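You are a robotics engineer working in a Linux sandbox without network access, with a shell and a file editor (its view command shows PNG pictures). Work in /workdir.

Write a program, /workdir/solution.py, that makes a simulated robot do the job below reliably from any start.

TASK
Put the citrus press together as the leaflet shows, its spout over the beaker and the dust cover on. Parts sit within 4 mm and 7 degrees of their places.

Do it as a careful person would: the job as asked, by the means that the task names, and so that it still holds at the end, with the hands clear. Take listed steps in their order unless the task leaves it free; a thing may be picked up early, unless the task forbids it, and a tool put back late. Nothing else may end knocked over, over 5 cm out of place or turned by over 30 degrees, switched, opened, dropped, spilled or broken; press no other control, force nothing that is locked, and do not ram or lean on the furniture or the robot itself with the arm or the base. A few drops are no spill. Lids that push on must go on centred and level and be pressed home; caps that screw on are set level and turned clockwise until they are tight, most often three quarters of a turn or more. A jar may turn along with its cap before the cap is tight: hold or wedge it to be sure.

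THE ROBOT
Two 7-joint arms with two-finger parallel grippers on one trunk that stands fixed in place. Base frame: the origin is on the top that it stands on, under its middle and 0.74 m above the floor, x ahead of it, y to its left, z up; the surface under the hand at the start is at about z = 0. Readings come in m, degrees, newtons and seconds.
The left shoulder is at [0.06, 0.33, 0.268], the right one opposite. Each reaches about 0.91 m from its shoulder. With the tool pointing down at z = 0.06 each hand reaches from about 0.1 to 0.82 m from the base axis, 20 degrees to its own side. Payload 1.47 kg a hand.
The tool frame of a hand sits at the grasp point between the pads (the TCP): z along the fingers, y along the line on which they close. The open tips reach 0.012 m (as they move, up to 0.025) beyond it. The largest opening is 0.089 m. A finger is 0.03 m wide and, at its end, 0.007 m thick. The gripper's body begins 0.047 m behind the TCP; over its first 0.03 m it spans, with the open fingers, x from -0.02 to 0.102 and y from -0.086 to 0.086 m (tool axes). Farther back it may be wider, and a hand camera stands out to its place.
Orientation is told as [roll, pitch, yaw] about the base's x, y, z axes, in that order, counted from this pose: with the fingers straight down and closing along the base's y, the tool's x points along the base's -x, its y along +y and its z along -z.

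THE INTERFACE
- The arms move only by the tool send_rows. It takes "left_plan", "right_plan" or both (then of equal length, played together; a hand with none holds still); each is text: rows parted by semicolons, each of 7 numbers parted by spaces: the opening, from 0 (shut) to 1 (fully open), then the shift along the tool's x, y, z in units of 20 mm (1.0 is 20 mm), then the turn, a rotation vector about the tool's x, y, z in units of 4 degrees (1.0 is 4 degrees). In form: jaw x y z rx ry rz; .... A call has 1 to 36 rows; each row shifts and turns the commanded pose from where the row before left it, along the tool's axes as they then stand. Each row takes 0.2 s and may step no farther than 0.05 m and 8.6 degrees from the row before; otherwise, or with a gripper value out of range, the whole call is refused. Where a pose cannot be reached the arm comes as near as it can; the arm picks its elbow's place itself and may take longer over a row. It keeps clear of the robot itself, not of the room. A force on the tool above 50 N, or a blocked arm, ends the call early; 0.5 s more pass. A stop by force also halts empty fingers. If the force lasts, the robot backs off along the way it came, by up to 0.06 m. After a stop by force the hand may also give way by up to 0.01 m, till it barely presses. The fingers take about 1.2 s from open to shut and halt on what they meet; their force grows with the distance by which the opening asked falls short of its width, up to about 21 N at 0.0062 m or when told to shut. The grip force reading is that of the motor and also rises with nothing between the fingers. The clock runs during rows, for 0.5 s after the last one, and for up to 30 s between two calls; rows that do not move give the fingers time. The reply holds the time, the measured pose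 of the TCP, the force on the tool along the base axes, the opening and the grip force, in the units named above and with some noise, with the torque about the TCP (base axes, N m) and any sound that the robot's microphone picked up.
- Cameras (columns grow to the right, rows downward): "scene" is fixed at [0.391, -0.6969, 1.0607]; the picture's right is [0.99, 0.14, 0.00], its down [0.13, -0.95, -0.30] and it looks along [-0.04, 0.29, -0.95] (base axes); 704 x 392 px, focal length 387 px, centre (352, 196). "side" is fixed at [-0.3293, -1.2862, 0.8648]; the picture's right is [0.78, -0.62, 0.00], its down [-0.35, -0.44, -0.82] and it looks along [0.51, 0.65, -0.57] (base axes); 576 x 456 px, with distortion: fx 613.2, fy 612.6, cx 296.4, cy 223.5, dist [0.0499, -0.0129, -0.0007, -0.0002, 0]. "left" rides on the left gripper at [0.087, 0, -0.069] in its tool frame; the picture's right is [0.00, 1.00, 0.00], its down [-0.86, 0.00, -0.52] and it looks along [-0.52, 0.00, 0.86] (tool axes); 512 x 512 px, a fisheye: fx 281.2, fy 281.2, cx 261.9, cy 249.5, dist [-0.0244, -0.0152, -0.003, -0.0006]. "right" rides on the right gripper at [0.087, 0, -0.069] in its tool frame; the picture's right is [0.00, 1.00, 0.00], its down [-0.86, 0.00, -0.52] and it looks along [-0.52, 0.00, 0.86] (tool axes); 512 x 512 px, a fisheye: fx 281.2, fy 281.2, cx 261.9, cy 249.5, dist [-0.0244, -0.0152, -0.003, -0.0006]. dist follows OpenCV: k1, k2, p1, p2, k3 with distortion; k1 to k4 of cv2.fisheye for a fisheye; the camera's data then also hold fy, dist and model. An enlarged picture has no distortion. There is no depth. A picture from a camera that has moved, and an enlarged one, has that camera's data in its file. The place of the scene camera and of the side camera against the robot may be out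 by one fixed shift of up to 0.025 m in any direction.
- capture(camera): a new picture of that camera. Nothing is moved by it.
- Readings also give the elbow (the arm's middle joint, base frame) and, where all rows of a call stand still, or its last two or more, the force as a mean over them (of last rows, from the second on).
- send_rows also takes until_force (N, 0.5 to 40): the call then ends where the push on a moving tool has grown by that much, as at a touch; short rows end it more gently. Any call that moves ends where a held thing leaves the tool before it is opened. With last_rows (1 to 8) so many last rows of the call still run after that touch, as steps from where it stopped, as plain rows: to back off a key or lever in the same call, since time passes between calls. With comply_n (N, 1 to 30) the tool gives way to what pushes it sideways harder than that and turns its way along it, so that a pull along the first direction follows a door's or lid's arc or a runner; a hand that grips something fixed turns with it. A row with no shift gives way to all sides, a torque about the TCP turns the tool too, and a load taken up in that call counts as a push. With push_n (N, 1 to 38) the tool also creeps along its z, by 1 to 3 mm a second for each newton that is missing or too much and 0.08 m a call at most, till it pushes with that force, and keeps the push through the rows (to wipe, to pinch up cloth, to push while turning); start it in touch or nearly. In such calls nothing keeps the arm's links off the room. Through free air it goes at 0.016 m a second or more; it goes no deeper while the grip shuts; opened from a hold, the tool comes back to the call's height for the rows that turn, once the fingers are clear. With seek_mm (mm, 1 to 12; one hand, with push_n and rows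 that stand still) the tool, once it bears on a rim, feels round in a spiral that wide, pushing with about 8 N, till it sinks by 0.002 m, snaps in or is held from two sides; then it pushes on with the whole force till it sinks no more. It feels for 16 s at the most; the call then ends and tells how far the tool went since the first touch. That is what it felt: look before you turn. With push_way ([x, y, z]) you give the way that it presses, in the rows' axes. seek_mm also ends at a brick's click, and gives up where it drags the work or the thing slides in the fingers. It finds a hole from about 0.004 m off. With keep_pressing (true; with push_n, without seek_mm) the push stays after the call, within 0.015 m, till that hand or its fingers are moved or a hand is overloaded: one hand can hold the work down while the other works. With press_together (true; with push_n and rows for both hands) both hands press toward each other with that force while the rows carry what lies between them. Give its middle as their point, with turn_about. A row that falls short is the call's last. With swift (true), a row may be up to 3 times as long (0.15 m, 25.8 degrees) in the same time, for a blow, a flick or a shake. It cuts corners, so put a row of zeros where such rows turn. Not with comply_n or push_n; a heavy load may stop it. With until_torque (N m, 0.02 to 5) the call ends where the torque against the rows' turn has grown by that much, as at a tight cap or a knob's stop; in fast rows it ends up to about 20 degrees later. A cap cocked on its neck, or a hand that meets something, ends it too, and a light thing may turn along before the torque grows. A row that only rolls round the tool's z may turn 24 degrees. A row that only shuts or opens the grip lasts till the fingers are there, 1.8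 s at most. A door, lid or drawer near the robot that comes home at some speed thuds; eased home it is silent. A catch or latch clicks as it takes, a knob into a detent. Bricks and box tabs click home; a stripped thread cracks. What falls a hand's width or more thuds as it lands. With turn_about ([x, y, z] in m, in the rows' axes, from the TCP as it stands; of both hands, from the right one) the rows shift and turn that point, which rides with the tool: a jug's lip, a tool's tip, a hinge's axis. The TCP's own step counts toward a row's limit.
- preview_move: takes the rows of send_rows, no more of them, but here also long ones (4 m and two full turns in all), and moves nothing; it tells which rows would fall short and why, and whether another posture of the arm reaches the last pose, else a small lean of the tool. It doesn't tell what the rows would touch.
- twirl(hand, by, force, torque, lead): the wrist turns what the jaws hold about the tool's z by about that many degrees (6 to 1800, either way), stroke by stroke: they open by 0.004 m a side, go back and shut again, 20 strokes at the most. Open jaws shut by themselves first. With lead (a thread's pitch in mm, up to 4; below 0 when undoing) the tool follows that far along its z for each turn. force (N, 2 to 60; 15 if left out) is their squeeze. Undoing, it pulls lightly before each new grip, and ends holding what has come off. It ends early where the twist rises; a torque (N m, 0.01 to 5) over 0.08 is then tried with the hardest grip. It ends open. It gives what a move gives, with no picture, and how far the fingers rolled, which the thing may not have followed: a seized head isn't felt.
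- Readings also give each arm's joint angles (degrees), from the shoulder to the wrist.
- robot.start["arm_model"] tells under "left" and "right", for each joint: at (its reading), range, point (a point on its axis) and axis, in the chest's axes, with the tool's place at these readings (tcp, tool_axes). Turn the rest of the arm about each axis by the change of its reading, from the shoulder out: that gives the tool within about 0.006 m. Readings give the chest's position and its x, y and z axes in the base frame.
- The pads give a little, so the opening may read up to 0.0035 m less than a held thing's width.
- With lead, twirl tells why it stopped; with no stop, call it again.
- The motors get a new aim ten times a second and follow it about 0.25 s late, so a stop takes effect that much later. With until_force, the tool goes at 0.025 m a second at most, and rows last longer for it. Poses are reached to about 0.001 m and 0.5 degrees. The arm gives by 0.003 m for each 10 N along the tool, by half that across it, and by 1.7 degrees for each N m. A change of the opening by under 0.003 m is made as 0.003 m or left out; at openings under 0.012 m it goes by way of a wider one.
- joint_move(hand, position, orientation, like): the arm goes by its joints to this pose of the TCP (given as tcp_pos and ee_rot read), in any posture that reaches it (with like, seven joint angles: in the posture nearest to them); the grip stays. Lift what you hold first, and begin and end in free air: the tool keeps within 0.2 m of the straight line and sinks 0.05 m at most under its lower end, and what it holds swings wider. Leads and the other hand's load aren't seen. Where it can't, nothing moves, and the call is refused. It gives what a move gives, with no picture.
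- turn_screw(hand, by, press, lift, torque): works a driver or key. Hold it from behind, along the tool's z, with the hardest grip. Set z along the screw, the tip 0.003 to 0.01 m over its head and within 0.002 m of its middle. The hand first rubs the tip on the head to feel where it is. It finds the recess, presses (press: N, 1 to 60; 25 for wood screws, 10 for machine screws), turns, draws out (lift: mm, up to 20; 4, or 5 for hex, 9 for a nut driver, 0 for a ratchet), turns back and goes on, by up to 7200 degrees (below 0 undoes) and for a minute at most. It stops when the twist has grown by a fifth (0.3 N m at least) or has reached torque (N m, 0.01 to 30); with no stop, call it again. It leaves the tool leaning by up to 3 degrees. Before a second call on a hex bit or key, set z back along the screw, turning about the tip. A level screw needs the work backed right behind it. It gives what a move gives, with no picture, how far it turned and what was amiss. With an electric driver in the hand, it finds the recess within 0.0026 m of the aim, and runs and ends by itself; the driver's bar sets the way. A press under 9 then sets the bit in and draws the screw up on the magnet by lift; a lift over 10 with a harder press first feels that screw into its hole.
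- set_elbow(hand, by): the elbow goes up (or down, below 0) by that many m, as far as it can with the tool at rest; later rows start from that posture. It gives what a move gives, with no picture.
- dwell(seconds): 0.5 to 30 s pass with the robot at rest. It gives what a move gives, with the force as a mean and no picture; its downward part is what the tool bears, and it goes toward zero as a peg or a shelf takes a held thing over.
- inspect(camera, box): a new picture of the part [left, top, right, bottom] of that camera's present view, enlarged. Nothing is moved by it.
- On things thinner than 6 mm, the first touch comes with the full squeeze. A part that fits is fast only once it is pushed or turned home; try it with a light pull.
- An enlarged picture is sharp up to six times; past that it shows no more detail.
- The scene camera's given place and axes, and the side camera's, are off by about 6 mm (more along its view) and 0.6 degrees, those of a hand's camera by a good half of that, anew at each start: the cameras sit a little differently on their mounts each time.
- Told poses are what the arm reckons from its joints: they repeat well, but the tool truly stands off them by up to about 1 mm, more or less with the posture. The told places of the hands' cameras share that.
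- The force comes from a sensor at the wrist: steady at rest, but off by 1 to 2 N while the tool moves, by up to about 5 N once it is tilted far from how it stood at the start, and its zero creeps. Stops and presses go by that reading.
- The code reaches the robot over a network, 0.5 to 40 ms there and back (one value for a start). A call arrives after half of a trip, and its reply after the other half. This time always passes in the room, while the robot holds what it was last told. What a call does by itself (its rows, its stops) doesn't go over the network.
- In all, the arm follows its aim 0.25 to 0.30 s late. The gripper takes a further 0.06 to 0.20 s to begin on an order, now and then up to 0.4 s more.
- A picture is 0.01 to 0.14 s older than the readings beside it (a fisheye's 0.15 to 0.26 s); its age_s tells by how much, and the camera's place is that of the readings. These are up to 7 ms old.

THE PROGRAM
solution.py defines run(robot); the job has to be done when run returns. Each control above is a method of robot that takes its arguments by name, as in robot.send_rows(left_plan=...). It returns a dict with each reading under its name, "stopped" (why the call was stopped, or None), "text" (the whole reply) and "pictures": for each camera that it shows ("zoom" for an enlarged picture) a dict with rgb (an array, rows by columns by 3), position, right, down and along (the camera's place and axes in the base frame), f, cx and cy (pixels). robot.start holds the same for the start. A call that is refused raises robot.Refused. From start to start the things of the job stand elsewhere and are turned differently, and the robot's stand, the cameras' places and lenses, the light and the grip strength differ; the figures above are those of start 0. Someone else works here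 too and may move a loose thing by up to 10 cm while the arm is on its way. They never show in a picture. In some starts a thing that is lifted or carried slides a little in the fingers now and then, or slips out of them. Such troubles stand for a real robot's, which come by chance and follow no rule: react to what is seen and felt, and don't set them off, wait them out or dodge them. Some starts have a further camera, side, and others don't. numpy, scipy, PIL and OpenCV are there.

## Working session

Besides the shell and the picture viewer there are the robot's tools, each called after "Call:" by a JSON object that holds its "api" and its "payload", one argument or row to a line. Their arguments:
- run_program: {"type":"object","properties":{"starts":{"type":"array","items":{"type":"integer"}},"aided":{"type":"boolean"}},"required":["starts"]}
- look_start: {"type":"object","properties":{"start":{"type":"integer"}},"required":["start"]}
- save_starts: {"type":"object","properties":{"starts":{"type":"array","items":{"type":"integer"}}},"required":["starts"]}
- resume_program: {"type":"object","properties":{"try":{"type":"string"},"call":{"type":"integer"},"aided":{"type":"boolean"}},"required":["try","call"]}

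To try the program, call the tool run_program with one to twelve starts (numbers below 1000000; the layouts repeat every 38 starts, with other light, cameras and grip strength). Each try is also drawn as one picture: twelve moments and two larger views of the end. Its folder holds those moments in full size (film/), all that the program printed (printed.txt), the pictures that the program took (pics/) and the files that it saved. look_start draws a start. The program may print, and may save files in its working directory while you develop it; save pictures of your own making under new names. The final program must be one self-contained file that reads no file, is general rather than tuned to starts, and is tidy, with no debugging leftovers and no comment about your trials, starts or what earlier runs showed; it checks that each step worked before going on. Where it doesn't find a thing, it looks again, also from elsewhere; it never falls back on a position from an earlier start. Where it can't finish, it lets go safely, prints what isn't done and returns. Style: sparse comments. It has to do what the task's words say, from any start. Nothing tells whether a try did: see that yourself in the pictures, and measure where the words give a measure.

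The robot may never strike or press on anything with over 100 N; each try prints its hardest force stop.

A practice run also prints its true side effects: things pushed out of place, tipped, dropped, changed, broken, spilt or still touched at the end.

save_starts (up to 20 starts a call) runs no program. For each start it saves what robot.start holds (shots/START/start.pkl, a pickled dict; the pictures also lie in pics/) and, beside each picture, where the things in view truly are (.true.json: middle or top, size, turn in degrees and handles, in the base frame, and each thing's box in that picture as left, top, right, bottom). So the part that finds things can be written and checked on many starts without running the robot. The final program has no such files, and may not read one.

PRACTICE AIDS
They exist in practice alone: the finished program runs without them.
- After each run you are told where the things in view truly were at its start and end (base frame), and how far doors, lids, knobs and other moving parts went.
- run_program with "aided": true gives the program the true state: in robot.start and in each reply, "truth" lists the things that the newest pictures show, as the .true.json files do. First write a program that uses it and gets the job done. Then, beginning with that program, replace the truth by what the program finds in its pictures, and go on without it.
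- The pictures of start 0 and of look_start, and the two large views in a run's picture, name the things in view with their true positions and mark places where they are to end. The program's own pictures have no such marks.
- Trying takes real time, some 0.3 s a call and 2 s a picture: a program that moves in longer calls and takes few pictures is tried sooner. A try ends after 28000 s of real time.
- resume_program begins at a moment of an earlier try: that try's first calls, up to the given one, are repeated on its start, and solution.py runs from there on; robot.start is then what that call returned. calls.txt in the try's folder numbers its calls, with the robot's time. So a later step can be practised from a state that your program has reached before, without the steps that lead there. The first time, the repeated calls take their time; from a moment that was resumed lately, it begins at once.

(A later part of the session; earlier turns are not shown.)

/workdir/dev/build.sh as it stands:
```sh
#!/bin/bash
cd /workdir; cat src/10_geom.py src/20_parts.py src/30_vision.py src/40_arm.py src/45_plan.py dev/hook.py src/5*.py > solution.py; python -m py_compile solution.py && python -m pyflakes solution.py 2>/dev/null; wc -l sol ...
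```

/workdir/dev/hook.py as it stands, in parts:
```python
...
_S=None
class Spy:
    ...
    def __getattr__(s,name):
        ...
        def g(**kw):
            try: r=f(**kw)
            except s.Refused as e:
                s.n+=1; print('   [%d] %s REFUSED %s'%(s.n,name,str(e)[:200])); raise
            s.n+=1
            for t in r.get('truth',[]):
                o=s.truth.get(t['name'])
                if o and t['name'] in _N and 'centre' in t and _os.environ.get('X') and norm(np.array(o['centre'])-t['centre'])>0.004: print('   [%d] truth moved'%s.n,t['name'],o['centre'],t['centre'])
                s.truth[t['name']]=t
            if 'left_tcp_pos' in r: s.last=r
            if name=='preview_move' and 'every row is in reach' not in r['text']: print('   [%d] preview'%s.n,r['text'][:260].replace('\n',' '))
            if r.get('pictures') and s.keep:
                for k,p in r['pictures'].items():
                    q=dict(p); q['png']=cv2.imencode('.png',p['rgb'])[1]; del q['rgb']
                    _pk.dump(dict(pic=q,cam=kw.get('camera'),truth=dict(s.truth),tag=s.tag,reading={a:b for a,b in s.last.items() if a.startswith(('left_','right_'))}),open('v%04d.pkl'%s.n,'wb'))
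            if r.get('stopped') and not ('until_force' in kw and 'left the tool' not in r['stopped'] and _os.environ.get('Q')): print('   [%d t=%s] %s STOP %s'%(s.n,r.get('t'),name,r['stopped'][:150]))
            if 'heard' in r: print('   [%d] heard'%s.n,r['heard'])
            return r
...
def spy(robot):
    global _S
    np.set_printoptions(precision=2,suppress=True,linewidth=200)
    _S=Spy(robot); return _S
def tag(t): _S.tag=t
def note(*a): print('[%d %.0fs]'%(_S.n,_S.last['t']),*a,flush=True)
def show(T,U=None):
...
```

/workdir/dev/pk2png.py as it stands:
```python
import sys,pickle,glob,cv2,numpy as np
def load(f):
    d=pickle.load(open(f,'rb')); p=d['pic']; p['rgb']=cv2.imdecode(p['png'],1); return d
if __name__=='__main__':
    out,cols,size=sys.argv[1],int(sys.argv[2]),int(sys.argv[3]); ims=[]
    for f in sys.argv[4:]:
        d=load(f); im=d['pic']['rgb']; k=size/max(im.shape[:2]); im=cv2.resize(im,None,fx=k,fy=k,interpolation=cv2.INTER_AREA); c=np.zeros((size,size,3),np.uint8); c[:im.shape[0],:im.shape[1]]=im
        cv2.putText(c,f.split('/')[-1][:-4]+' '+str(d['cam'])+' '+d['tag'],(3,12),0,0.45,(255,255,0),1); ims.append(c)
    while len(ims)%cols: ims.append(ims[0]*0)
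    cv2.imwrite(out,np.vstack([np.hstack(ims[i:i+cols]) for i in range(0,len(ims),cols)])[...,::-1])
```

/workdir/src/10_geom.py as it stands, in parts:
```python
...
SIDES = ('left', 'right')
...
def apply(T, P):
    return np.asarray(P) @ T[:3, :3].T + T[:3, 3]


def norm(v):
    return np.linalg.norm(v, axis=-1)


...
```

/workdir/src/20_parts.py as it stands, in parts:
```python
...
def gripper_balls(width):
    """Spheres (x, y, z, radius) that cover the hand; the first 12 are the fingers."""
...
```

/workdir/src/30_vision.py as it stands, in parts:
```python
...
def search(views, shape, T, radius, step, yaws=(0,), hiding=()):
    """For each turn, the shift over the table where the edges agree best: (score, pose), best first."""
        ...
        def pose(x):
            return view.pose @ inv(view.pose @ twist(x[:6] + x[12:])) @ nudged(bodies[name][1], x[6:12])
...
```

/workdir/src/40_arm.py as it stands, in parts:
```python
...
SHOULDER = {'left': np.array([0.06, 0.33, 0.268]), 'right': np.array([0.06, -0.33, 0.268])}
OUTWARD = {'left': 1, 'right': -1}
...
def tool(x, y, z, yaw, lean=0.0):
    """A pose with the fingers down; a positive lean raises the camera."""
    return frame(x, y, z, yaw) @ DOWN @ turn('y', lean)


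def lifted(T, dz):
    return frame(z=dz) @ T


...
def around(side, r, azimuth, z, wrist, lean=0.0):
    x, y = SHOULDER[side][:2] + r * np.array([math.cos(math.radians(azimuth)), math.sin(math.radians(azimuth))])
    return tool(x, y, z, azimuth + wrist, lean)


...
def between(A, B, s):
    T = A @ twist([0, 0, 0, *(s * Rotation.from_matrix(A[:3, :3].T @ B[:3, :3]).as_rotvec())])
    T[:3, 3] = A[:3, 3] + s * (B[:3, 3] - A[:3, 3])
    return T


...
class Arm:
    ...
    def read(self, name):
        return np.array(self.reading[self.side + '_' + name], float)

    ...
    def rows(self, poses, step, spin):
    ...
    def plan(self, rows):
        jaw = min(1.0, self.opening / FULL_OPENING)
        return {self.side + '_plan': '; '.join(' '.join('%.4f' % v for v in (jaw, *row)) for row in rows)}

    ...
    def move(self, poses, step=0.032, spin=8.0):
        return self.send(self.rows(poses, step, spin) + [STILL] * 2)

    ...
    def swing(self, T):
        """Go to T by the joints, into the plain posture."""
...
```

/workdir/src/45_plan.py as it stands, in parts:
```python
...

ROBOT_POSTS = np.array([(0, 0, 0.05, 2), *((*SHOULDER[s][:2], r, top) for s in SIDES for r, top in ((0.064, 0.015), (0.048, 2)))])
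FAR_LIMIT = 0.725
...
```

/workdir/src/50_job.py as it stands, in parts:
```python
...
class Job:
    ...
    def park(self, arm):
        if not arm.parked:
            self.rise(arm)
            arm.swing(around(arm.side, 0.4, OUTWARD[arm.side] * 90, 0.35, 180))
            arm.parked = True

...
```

```bash
cd /workdir; python - <<'E'
p='dev/hook.py'; s=open(p).read()
s=s.replace("def note(*a): print('[%d %.0fs]'%(_S.n,_S.last['t']),*a,flush=True)","def note(*a): log('[%d %.0fs]'%(_S.n,_S.last['t']),*a)")
s=s.replace("_S=None","_S=None\ndef log(*a):\n    with open('log.txt','a') as f: print(*a,file=f)")
s=s.replace("print('   [","log('   [")
open(p,'w').write(s)
E
cat > tmp/probe.py <<'E'
import re
def run(robot):
    robot=spy(robot); A={s:Arm(robot,s) for s in SIDES}
    for a in A.values(): a.move([lifted(a.pose,0.38-a.pose[2,3])])
    out=[]
    for pr,paz in ((0.4,90),(0.52,90),(0.5,45)):
        A['right'].swing(around('right',pr,-paz,0.35,180)); a=A['left']; a.opening=0.05
        a.swing(around('left',0.4,-50,0.33,180)); note(A['right'].read('joint angles'),A['right'].read('elbow'))
        robot.capture(camera='scene')
        for phi in (40,65,90):
            for z in (0.02,0.12,0.22,0.32):
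                for wr in (110,180,250):
                    P=[]
                    for r in np.arange(0.28,0.059,-0.01):
                        p=SHOULDER['right'][:2]+r*np.array([math.cos(math.radians(phi)),math.sin(math.radians(phi))]); d=p-SHOULDER['left'][:2]
                        P.append(tool(*p,z,math.degrees(math.atan2(d[1],d[0]))+wr))
                    t=robot._r.preview_move(**a.plan(a.rows([between(a.pose,P[0],0.5)]+P,10,100)))['text']
                    m=re.search(r'\(row (\d+): ([^;]*)',t)
                    if m:
                        i=int(m.group(1))-2; T=P[max(i,0)]; b=gripper_balls(0.05); W=apply(T,b[:,:3]); d=norm(W[:,:2]-SHOULDER['right'][:2])-b[:,3]; k=d.argmin()
                        log(pr,paz,phi,z,wr,'r=%.2f'%(0.28-0.01*i),'ball d=%.3f z=%.2f k=%d'%(d[k],W[k,2],k),m.group(2))
                    else: log(pr,paz,phi,z,wr,t[:60])
E
cat src/10_geom.py src/20_parts.py src/30_vision.py src/40_arm.py src/45_plan.py dev/hook.py tmp/probe.py > solution.py
```

```text
(no output)
```

Call:
{"api": "run_program", "payload": {
  "starts": [5],
  "aided": true
}}

```text
start 5: the program ran to its end; ended at 23 s after 125 calls; force stops 0; side effects: none; picture: runs/010_start5/film.png
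truly, at the start (base frame, m): citrus press base middle [0.361, 0.139, 0.057], turned 122.0 degrees; drip dish middle [0.169, 0.078, 0.01], turned 178.0 degrees; juice beaker middle [0.303, -0.099, 0.033], turned 169.0 degrees; drive spindle middle [0.208, 0.313, 0.027], turned 98.0 degrees; spouted juice bowl middle [0.5, 0.361, 0.023], turned 78.0 degrees; pulp strainer middle [0.295, 0.357, 0.015], turned -92.0 degrees; pulp paddle middle [0.355, -0.315, 0.006], turned 179.0 degrees; small reamer cone middle [0.197, -0.026, 0.019], turned -58.0 degrees; large reamer cone middle [0.254, -0.218, 0.024], turned -19.0 degrees; dust cover middle [0.435, -0.099, 0.043], turned -64.0 degrees; leaflet middle [0.634, -0.17, 0.133], turned -90.0 degrees
truly, at the end (base frame, m): citrus press base middle [0.361, 0.139, 0.057], turned 122.0 degrees; drip dish middle [0.169, 0.078, 0.01], turned 178.0 degrees; juice beaker middle [0.303, -0.099, 0.033], turned 169.0 degrees; drive spindle middle [0.208, 0.313, 0.027], turned 98.0 degrees; spouted juice bowl middle [0.5, 0.361, 0.023], turned 78.0 degrees; pulp strainer middle [0.295, 0.357, 0.015], turned -92.0 degrees; pulp paddle middle [0.355, -0.315, 0.006], turned 179.0 degrees; small reamer cone middle [0.197, -0.026, 0.019], turned -58.0 degrees; large reamer cone middle [0.254, -0.218, 0.024], turned -19.0 degrees; dust cover middle [0.435, -0.099, 0.043], turned -64.0 degrees; leaflet middle [0.539, -0.76, 0.133], turned -90.0 degrees; brown mailer tuck flap middle [0.347, -0.7, 0.002], turned to -0.0 degrees (shut 90.0, open 0.0); brown mailer lid middle [0.269, -0.7, 0.002], turned to -0.0 degrees (shut 90.0, open 0.0); brown mailer left lid wing middle [0.269, -0.601, 0.002], turned to 0.0 degrees (shut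 90.0, open 0.0); brown mailer right lid wing middle [0.269, -0.799, 0.002], turned to 0.0 degrees (shut 90.0, open 0.0); brown mailer back wall middle [0.187, -0.7, 0.002], turned to -0.0 degrees (shut 90.0, open 0.0)
truly, parts that move: brown mailer back wall turns from 90 (shut) to 0 (open) degrees: -0 at the start, -0 to -0 on the way, -0 at the end; brown mailer left front ear turns from 90 (shut) to 0 (open) degrees: -0 at the start, -0 to -0 on the way, -0 at the end; brown mailer left outer wall turns from 90 (shut) to 0 (open) degrees: -0 at the start, -0 to -0 on the way, -0 at the end; brown mailer left wall top turns from 90 (shut) to 0 (open) degrees: 0 at the start, 0 to 0 on the way, 0 at the end; brown mailer left back ear turns from 90 (shut) to 0 (open) degrees: 0 at the start, 0 to 0 on the way, 0 at the end; brown mailer right lid wing turns from 90 (shut) to 0 (open) degrees: 0 at the start, 0 to 0 on the way, 0 at the end; brown mailer lid turns from 90 (shut) to 0 (open) degrees: -0 at the start, -0 to -0 on the way, -0 at the end; brown mailer front wall turns from 90 (shut) to 0 (open) degrees: 0 at the start, 0 to 0 on the way, 0 at the end
```

```bash
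cd /workdir; cat runs/010_start5/log.txt | sed 's/the arm would meet the other arm/OTHER/' | paste - - - | cut -c1-230
```

```text
[6 12s] [-86.5 -15.1  -3.1 112.5  -0.6  82.7   0.5] [ 0.06 -0.3   0.56]	0.4 90 40 0.02 110 r=0.17 ball d=0.063 z=0.10 k=31 the arm would meet the robot's body	0.4 90 40 0.02 180 r=0.14 ball d=0.076 z=0.07 k=17 OTHER
0.4 90 40 0.02 250 r=0.14 ball d=0.086 z=0.07 k=17 OTHER	0.4 90 40 0.12 110 r=0.17 ball d=0.063 z=0.20 k=31 OTHER	0.4 90 40 0.12 180 r=0.17 ball d=0.103 z=0.17 k=17 OTHER
0.4 90 40 0.12 250 r=0.17 ball d=0.116 z=0.17 k=17 OTHER	0.4 90 40 0.22 110 r=0.22 ball d=0.112 z=0.29 k=31 OTHER	0.4 90 40 0.22 180 r=0.18 ball d=0.113 z=0.27 k=17 OTHER
0.4 90 40 0.22 250 r=0.18 ball d=0.127 z=0.27 k=17 OTHER	0.4 90 40 0.32 110 r=0.23 ball d=0.122 z=0.40 k=31 OTHER	0.4 90 40 0.32 180 r=0.19 ball d=0.122 z=0.37 k=17 OTHER
0.4 90 40 0.32 250 r=0.18 ball d=0.127 z=0.37 k=17 OTHER	0.4 90 65 0.02 110 r=0.13 ball d=0.062 z=0.10 k=31 the arm would meet the robot's body	0.4 90 65 0.02 180 r=0.15 ball d=0.068 z=0.10 k=31 the arm would meet the robot's body
0.4 90 65 0.02 250 r=0.14 ball d=0.066 z=0.07 k=17 the arm would meet the robot's body	0.4 90 65 0.12 110 r=0.15 ball d=0.077 z=0.20 k=31 OTHER	0.4 90 65 0.12 180 r=0.15 ball d=0.068 z=0.20 k=31 OTHER
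0.4 90 65 0.12 250 r=0.15 ball d=0.076 z=0.17 k=17 OTHER	0.4 90 65 0.22 110 r=0.16 ball d=0.084 z=0.29 k=31 OTHER	0.4 90 65 0.22 180 r=0.19 ball d=0.107 z=0.29 k=31 OTHER
0.4 90 65 0.22 250 r=0.17 ball d=0.096 z=0.27 k=17 OTHER	0.4 90 65 0.32 110 r=0.17 ball d=0.092 z=0.40 k=31 OTHER	0.4 90 65 0.32 180 r=0.20 ball d=0.117 z=0.40 k=31 OTHER
0.4 90 65 0.32 250 r=0.19 ball d=0.117 z=0.37 k=17 OTHER	0.4 90 90 0.02 110 r=0.28 ball d=0.209 z=0.07 k=14 the arm would meet the robot's body	0.4 90 90 0.02 180 r=0.28 ball d=0.172 z=0.10 k=31 the arm would meet the robot's body
0.4 90 90 0.02 250 r=0.28 ball d=0.209 z=0.07 k=17 the arm would meet the robot's body	0.4 90 90 0.12 110 r=0.13 ball d=0.060 z=0.17 k=14 OTHER	0.4 90 90 0.12 180 r=0.17 ball d=0.062 z=0.20 k=31 OTHER
0.4 90 90 0.12 250 r=0.13 ball d=0.060 z=0.17 k=17 the arm would meet the robot's body	0.4 90 90 0.22 110 r=0.13 ball d=0.060 z=0.27 k=14 OTHER	0.4 90 90 0.22 180 r=0.16 ball d=0.052 z=0.29 k=31 OTHER
0.4 90 90 0.22 250 r=0.13 ball d=0.060 z=0.27 k=17 OTHER	0.4 90 90 0.32 110 r=0.16 ball d=0.090 z=0.37 k=14 OTHER	0.4 90 90 0.32 180 r=0.20 ball d=0.092 z=0.40 k=31 OTHER
0.4 90 90 0.32 250 r=0.15 ball d=0.080 z=0.37 k=17 OTHER	[11 17s] [-85.4   8.6  -5.1  86.5   0.9  84.7  -0.6] [ 0.06 -0.43  0.55]	0.52 90 40 0.02 110 r=0.17 ball d=0.063 z=0.10 k=31 the arm would meet the robot's body
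0.52 90 40 0.02 180 r=0.13 ball d=0.067 z=0.07 k=17 OTHER	0.52 90 40 0.02 250 r=0.13 ball d=0.076 z=0.07 k=17 OTHER	0.52 90 40 0.12 110 r=0.17 ball d=0.063 z=0.20 k=31 OTHER
0.52 90 40 0.12 180 r=0.14 ball d=0.076 z=0.17 k=17 OTHER	0.52 90 40 0.12 250 r=0.15 ball d=0.096 z=0.17 k=17 OTHER	0.52 90 40 0.22 110 r=0.18 ball d=0.073 z=0.29 k=31 OTHER
0.52 90 40 0.22 180 r=0.16 ball d=0.094 z=0.27 k=17 OTHER	0.52 90 40 0.22 250 r=0.17 ball d=0.116 z=0.27 k=17 OTHER	0.52 90 40 0.32 110 r=0.18 ball d=0.073 z=0.40 k=31 OTHER
0.52 90 40 0.32 180 r=0.15 ball d=0.085 z=0.37 k=17 OTHER	0.52 90 40 0.32 250 r=0.16 ball d=0.106 z=0.37 k=17 OTHER	0.52 90 65 0.02 110 r=0.13 ball d=0.062 z=0.10 k=31 the arm would meet the robot's body
0.52 90 65 0.02 180 r=0.15 ball d=0.068 z=0.10 k=31 the arm would meet the robot's body	0.52 90 65 0.02 250 r=0.14 ball d=0.066 z=0.07 k=17 the arm would meet the robot's body	0.52 90 65 0.12 110 r=0.12 ball d=0.056 z=0.20 k=31 OT
0.52 90 65 0.12 180 r=0.14 ball d=0.059 z=0.20 k=31 OTHER	0.52 90 65 0.12 250 r=0.13 ball d=0.056 z=0.17 k=17 the arm would meet the robot's body	0.52 90 65 0.22 110 r=0.13 ball d=0.062 z=0.29 k=31 OTHER
0.52 90 65 0.22 180 r=0.16 ball d=0.077 z=0.29 k=31 OTHER	0.52 90 65 0.22 250 r=0.14 ball d=0.066 z=0.27 k=17 OTHER	0.52 90 65 0.32 110 r=0.13 ball d=0.062 z=0.40 k=31 OTHER
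0.52 90 65 0.32 180 r=0.17 ball d=0.087 z=0.40 k=31 OTHER	0.52 90 65 0.32 250 r=0.14 ball d=0.066 z=0.37 k=17 OTHER	0.52 90 90 0.02 110 r=0.28 ball d=0.209 z=0.07 k=14 the arm would meet the robot's body
0.52 90 90 0.02 180 r=0.28 ball d=0.172 z=0.10 k=31 the arm would meet the robot's body	0.52 90 90 0.02 250 r=0.28 ball d=0.209 z=0.07 k=17 the arm would meet the robot's body	0.52 90 90 0.12 110 r=0.13 ball d=0.060 z=0.17 k=14 OT
0.52 90 90 0.12 180 r=0.17 ball d=0.062 z=0.20 k=31 OTHER	0.52 90 90 0.12 250 r=0.13 ball d=0.060 z=0.17 k=17 the arm would meet the robot's body	0.52 90 90 0.22 110 r=0.12 ball d=0.051 z=0.27 k=14 OTHER
0.52 90 90 0.22 180 r=0.16 ball d=0.052 z=0.29 k=31 OTHER	0.52 90 90 0.22 250 r=0.13 ball d=0.060 z=0.27 k=17 OTHER	0.52 90 90 0.32 110 r=0.11 ball d=0.041 z=0.37 k=14 OTHER
0.52 90 90 0.32 180 r=0.14 ball d=0.032 z=0.40 k=31 OTHER	0.52 90 90 0.32 250 r=0.10 ball d=0.032 z=0.37 k=17 OTHER	[16 23s] [-46.5   4.3   1.5  91.8   0.   83.8   0.2] [ 0.11 -0.38  0.56]
0.5 45 40 0.02 110 r=0.17 ball d=0.063 z=0.10 k=31 OTHER	0.5 45 40 0.02 180 r=0.17 ball d=0.103 z=0.07 k=17 OTHER	0.5 45 40 0.02 250 r=0.17 ball d=0.116 z=0.07 k=17 OTHER
0.5 45 40 0.12 110 r=0.19 ball d=0.083 z=0.20 k=31 OTHER	0.5 45 40 0.12 180 r=0.18 ball d=0.113 z=0.17 k=17 OTHER	0.5 45 40 0.12 250 r=0.17 ball d=0.116 z=0.17 k=17 OTHER
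0.5 45 40 0.22 110 r=0.24 ball d=0.132 z=0.29 k=31 OTHER	0.5 45 40 0.22 180 r=0.20 ball d=0.131 z=0.27 k=17 OTHER	0.5 45 40 0.22 250 r=0.18 ball d=0.127 z=0.27 k=17 OTHER
0.5 45 40 0.32 110 r=0.22 ball d=0.112 z=0.40 k=31 OTHER	0.5 45 40 0.32 180 r=0.19 ball d=0.122 z=0.37 k=17 OTHER	0.5 45 40 0.32 250 r=0.17 ball d=0.116 z=0.37 k=17 OTHER
0.5 45 65 0.02 110 r=0.16 ball d=0.084 z=0.10 k=31 OTHER	0.5 45 65 0.02 180 r=0.16 ball d=0.077 z=0.10 k=31 OTHER	0.5 45 65 0.02 250 r=0.16 ball d=0.086 z=0.07 k=17 OTHER
0.5 45 65 0.12 110 r=0.17 ball d=0.092 z=0.20 k=31 OTHER	0.5 45 65 0.12 180 r=0.18 ball d=0.097 z=0.20 k=31 OTHER	0.5 45 65 0.12 250 r=0.17 ball d=0.096 z=0.17 k=17 OTHER
0.5 45 65 0.22 110 r=0.18 ball d=0.100 z=0.29 k=31 OTHER	0.5 45 65 0.22 180 r=0.22 ball d=0.138 z=0.29 k=31 OTHER	0.5 45 65 0.22 250 r=0.20 ball d=0.127 z=0.27 k=17 OTHER
0.5 45 65 0.32 110 r=0.16 ball d=0.084 z=0.40 k=31 OTHER	0.5 45 65 0.32 180 r=0.20 ball d=0.117 z=0.40 k=31 OTHER	0.5 45 65 0.32 250 r=0.19 ball d=0.117 z=0.37 k=17 OTHER
0.5 45 90 0.02 110 r=0.28 ball d=0.209 z=0.07 k=14 the arm would meet the robot's body	0.5 45 90 0.02 180 r=0.28 ball d=0.172 z=0.10 k=31 the arm would meet the robot's body	0.5 45 90 0.02 250 r=0.28 ball d=0.209 z=0.07 k=17 the a
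0.5 45 90 0.12 110 r=0.13 ball d=0.060 z=0.17 k=14 OTHER	0.5 45 90 0.12 180 r=0.17 ball d=0.062 z=0.20 k=31 OTHER	0.5 45 90 0.12 250 r=0.13 ball d=0.060 z=0.17 k=17 OTHER
0.5 45 90 0.22 110 r=0.16 ball d=0.090 z=0.27 k=14 OTHER	0.5 45 90 0.22 180 r=0.18 ball d=0.072 z=0.29 k=31 OTHER	0.5 45 90 0.22 250 r=0.15 ball d=0.080 z=0.27 k=17 OTHER
0.5 45 90 0.32 110 r=0.17 ball d=0.099 z=0.37 k=14 OTHER	0.5 45 90 0.32 180 r=0.19 ball d=0.082 z=0.40 k=31 OTHER	0.5 45 90 0.32 250 r=0.14 ball d=0.070 z=0.37 k=17 OTHER
```

```bash
cd /workdir; python -c "
import cv2,numpy as np,glob
F=sorted(glob.glob('shots/*/pics/000_side.png'))[:6]; print(F)
ims=[cv2.resize(cv2.imread(f),(500,396)) for f in F]
while len(ims)%3: ims.append(ims[0]*0)
cv2.imwrite('tmp/a.png',np.vstack([np.hstack(ims[i:i+3]) for i in range(0,len(ims),3)]))"
```

```text
['shots/0/pics/000_side.png', 'shots/1/pics/000_side.png', 'shots/10/pics/000_side.png', 'shots/11/pics/000_side.png', 'shots/12/pics/000_side.png', 'shots/13/pics/000_side.png']
```

View /workdir/tmp/a.png

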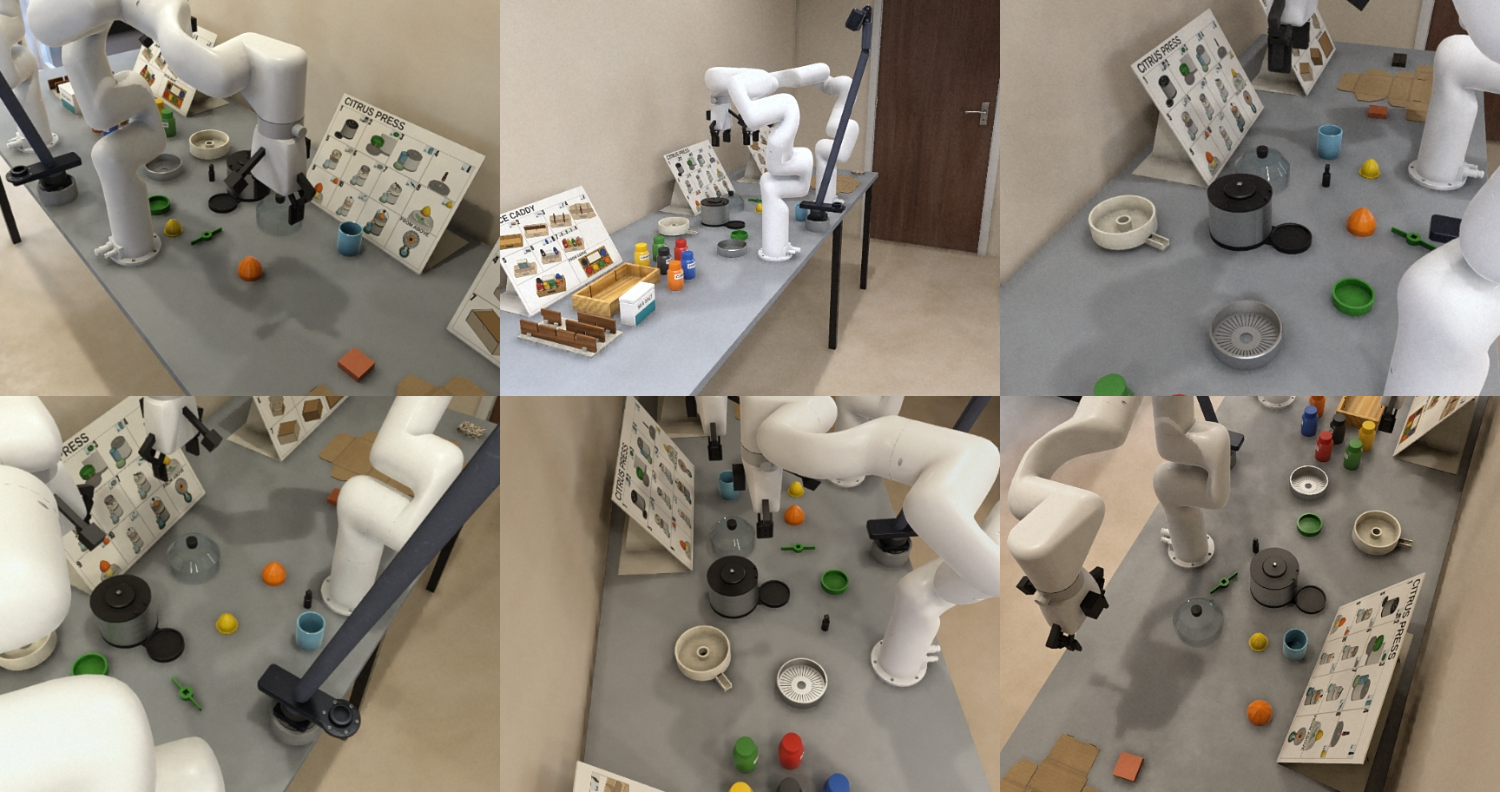

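View /workdir/runs/010_start5/film.png

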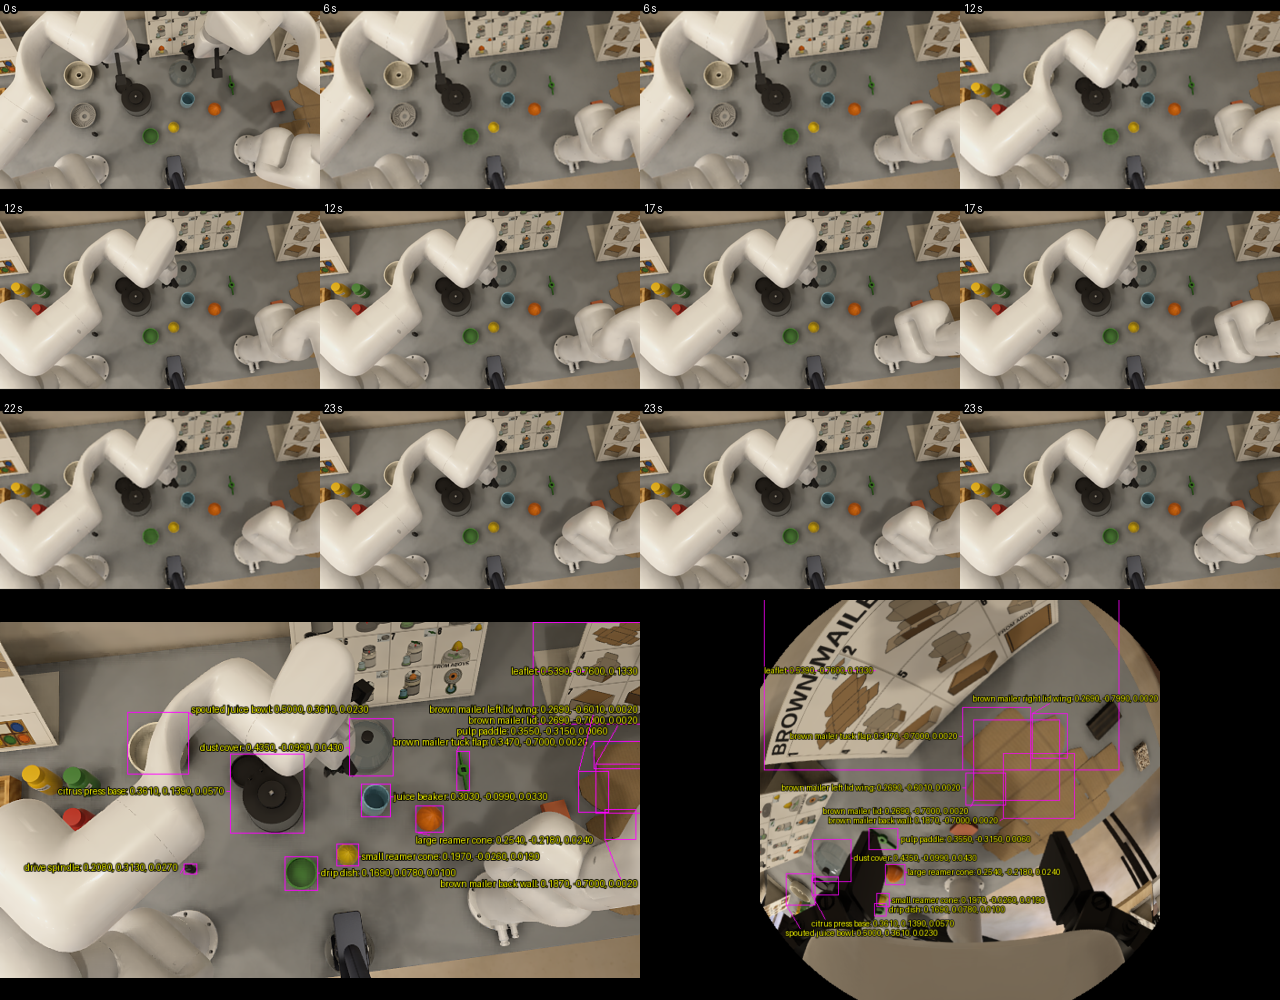

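```bash
cd /workdir; python - <<'E'
p='src/45_plan.py'; s=open(p).read()
s=s.replace("ROBOT_POSTS = np.array([(0, 0, 0.05, 2), *((*SHOULDER[s][:2], r, top) for s in SIDES for r, top in ((0.064, 0.015), (0.048, 2)))])",
"ROBOT_POSTS = np.array([(0, 0, 0.06, 2), *((*SHOULDER[s][:2], 0.062, 2) for s in SIDES)])")
open(p,'w').write(s)
p='src/50_job.py'; s=open(p).read()
s=s.replace("around(arm.side, 0.4, OUTWARD[arm.side] * 90, 0.35, 180)","around(arm.side, 0.56, OUTWARD[arm.side] * 115, 0.35, 180)")
open(p,'w').write(s)
E
dev/build.sh
```

```text
1354 solution.py
```

Call:
{"api": "run_program", "payload": {
  "starts": [4],
  "aided": true
}}

```text
start 4: the program ran to its end; ended at 101 s after 62 calls; force stops 0; side effects: cp dish is still touched; picture: runs/011_start4/film.png
truly, at the start (base frame, m): citrus press base middle [0.375, 0.034, 0.057], turned -86.0 degrees; drip dish middle [0.186, -0.171, 0.01], turned 157.0 degrees; juice beaker middle [0.422, -0.349, 0.033], turned -54.0 degrees; drive spindle middle [0.235, -0.019, 0.027], turned -157.0 degrees; spouted juice bowl middle [0.46, 0.287, 0.023], turned -8.0 degrees; pulp strainer middle [0.282, 0.222, 0.015], turned -94.0 degrees; pulp paddle middle [0.155, 0.057, 0.006], turned 139.0 degrees; small reamer cone middle [0.333, -0.114, 0.019], turned 95.0 degrees; large reamer cone middle [0.309, -0.239, 0.024], turned 173.0 degrees; dust cover middle [0.435, -0.155, 0.043], turned -90.0 degrees; leaflet middle [0.617, -0.284, 0.133], turned -91.0 degrees; paprika pot middle [0.335, 0.43, 0.043], turned -82.0 degrees; oregano pot middle [0.425, 0.43, 0.043], turned -85.0 degrees
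truly, at the end (base frame, m): citrus press base middle [0.375, 0.034, 0.057], turned -86.0 degrees; drip dish middle [0.311, 0.029, 0.025], turned 90.0 degrees; juice beaker middle [0.422, -0.349, 0.033], turned -54.0 degrees; drive spindle middle [0.235, -0.019, 0.027], turned -157.0 degrees; spouted juice bowl middle [0.46, 0.287, 0.023], turned -8.0 degrees; pulp strainer middle [0.282, 0.222, 0.015], turned -94.0 degrees; pulp paddle middle [0.155, 0.057, 0.006], turned 139.0 degrees; small reamer cone middle [0.333, -0.114, 0.019], turned 95.0 degrees; large reamer cone middle [0.309, -0.239, 0.024], turned 173.0 degrees; dust cover middle [0.435, -0.155, 0.043], turned -90.0 degrees; paprika pot middle [0.335, 0.43, 0.043], turned -82.0 degrees; oregano pot middle [0.425, 0.43, 0.043], turned -85.0 degrees; brown mailer front wall middle [0.02, -0.8, 0.002], turned to 0.0 degrees (shut 90.0, open 0.0); brown mailer right front ear middle [0.021, -0.909, 0.002], turned to -0.0 degrees (shut 90.0, open 0.0); brown mailer left front ear middle [0.021, -0.691, 0.002], turned to -0.0 degrees (shut 90.0, open 0.0); brown mailer middle [0.104, -0.8, 0.002], turned -90.0 degrees
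truly, parts that move: brown mailer front wall turns from 90 (shut) to 0 (open) degrees: 0 at the start, 0 to 0 on the way, 0 at the end; brown mailer right front ear turns from 90 (shut) to 0 (open) degrees: -0 at the start, -0 to -0 on the way, -0 at the end; brown mailer left front ear turns from 90 (shut) to 0 (open) degrees: -0 at the start, -0 to -0 on the way, -0 at the end; brown mailer left back ear turns from 90 (shut) to 0 (open) degrees: 0 at the start, 0 to 0 on the way, 0 at the end; brown mailer left inner wall turns from 90 (shut) to 0 (open) degrees: 0 at the start, 0 to 0 on the way, 0 at the end; brown mailer left lid wing turns from 90 (shut) to 0 (open) degrees: 0 at the start, 0 to 0 on the way, 0 at the end; brown mailer left wall top turns from 90 (shut) to 0 (open) degrees: 0 at the start, 0 to 0 on the way, 0 at the end; brown mailer left outer wall turns from 90 (shut) to 0 (open) degrees: -0 at the start, -0 to -0 on the way, -0 at the end
Not done: the dish is not in the hand as it was
```

```bash
cd /workdir; tail -n +11 runs/011_start4/log.txt | cut -c1-220
```

```text
[24 33s] WAY dish 0.7 left 0 False
[43 78s] calibrated left [0.77 0.72 0.76 0.73 0.8 ] (2.0 -2.4 2.9|-0.3 -0.3 0.1) ERR[-0.3 0.7 0.0 y-0.3]
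[50 87s] look dish 0.72 (-2.1 2.9 0.0|0.0 0.0 0.0) ERR[-0.3 -0.0 0.0]
[52 89s] look dish 0.68 (0.0 1.1 0.0|0.0 0.0 -0.1) ERR[-0.2 1.1 0.0]
[55 94s] closed on dish width 7.3 off (-0.4 -0.8 0.0|-0.2 0.2 0.0) [0.7 0.6 0. ]
[56 94s] ref [0.68] (-1.5 -0.9 -0.0|-0.0 -0.0 0.0) bias (-0.1 -0.1 0.2|0.2 0.0 0.0)
[60 100s] press [0.59] (0.6 -0.4 0.0|0.0 0.0 0.1) ERR[-0.6 0.0 0.0 y-0.2]
[62 101s] load dish [0.17] width 6.8 (0.3 0.2 -2.1|-0.9 -0.5 0.2) ERR[1.5 -0.6 5.2 tilt1]
```

```bash
cd /workdir; python dev/pk2png.py tmp/a.png 3 480 runs/011_start4/v005*.pkl runs/011_start4/v006*.pkl; cat runs/011_start4/calls.txt | tail -42 | paste - - - -; ls -la --time-style=full-iso runs/011_start4/*.pkl | awk '{print $7,$9}' | cut -c1-8,19-
```

```text
21 29.8 s capture	22 31.6 s joint_move	23 32.6 s send_rows	24 32.6 s capture
25 54.9 s joint_move	26 55.9 s send_rows	27 59.9 s joint_move	28 60.9 s send_rows
29 60.9 s preview_move	30 63.2 s send_rows	31 63.2 s inspect	32 63.3 s preview_move
33 66.0 s send_rows	34 66.1 s inspect	35 66.1 s preview_move	36 70.3 s send_rows
37 70.3 s inspect	38 70.3 s preview_move	39 74.7 s send_rows	40 74.7 s inspect
41 74.7 s preview_move	42 77.5 s send_rows	43 77.5 s inspect	44 78.0 s preview_move
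45 80.1 s send_rows	46 82.7 s joint_move	47 83.6 s send_rows	48 83.6 s preview_move
49 87.2 s send_rows	50 87.2 s inspect	51 88.9 s send_rows	52 88.9 s inspect
53 90.2 s send_rows	54 91.9 s send_rows	55 93.5 s send_rows	56 93.5 s inspect
57 95.1 s send_rows	58 95.2 s preview_move	59 99.7 s send_rows	60 99.7 s inspect
61 101.2 s send_rows	62 101.2 s inspect		
17:53:08 runs/011_start4/v0007.pkl
17:53:10 runs/011_start4/v0010.pkl
17:53:13 runs/011_start4/v0013.pkl
17:53:19 runs/011_start4/v0018.pkl
17:53:22 runs/011_start4/v0021.pkl
17:53:25 runs/011_start4/v0024.pkl
17:54:04 runs/011_start4/v0031.pkl
17:54:06 runs/011_start4/v0034.pkl
17:54:10 runs/011_start4/v0037.pkl
17:54:13 runs/011_start4/v0040.pkl
17:54:16 runs/011_start4/v0043.pkl
17:54:22 runs/011_start4/v0050.pkl
17:54:24 runs/011_start4/v0052.pkl
17:54:28 runs/011_start4/v0056.pkl
17:54:35 runs/011_start4/v0060.pkl
17:54:38 runs/011_start4/v0062.pkl
```

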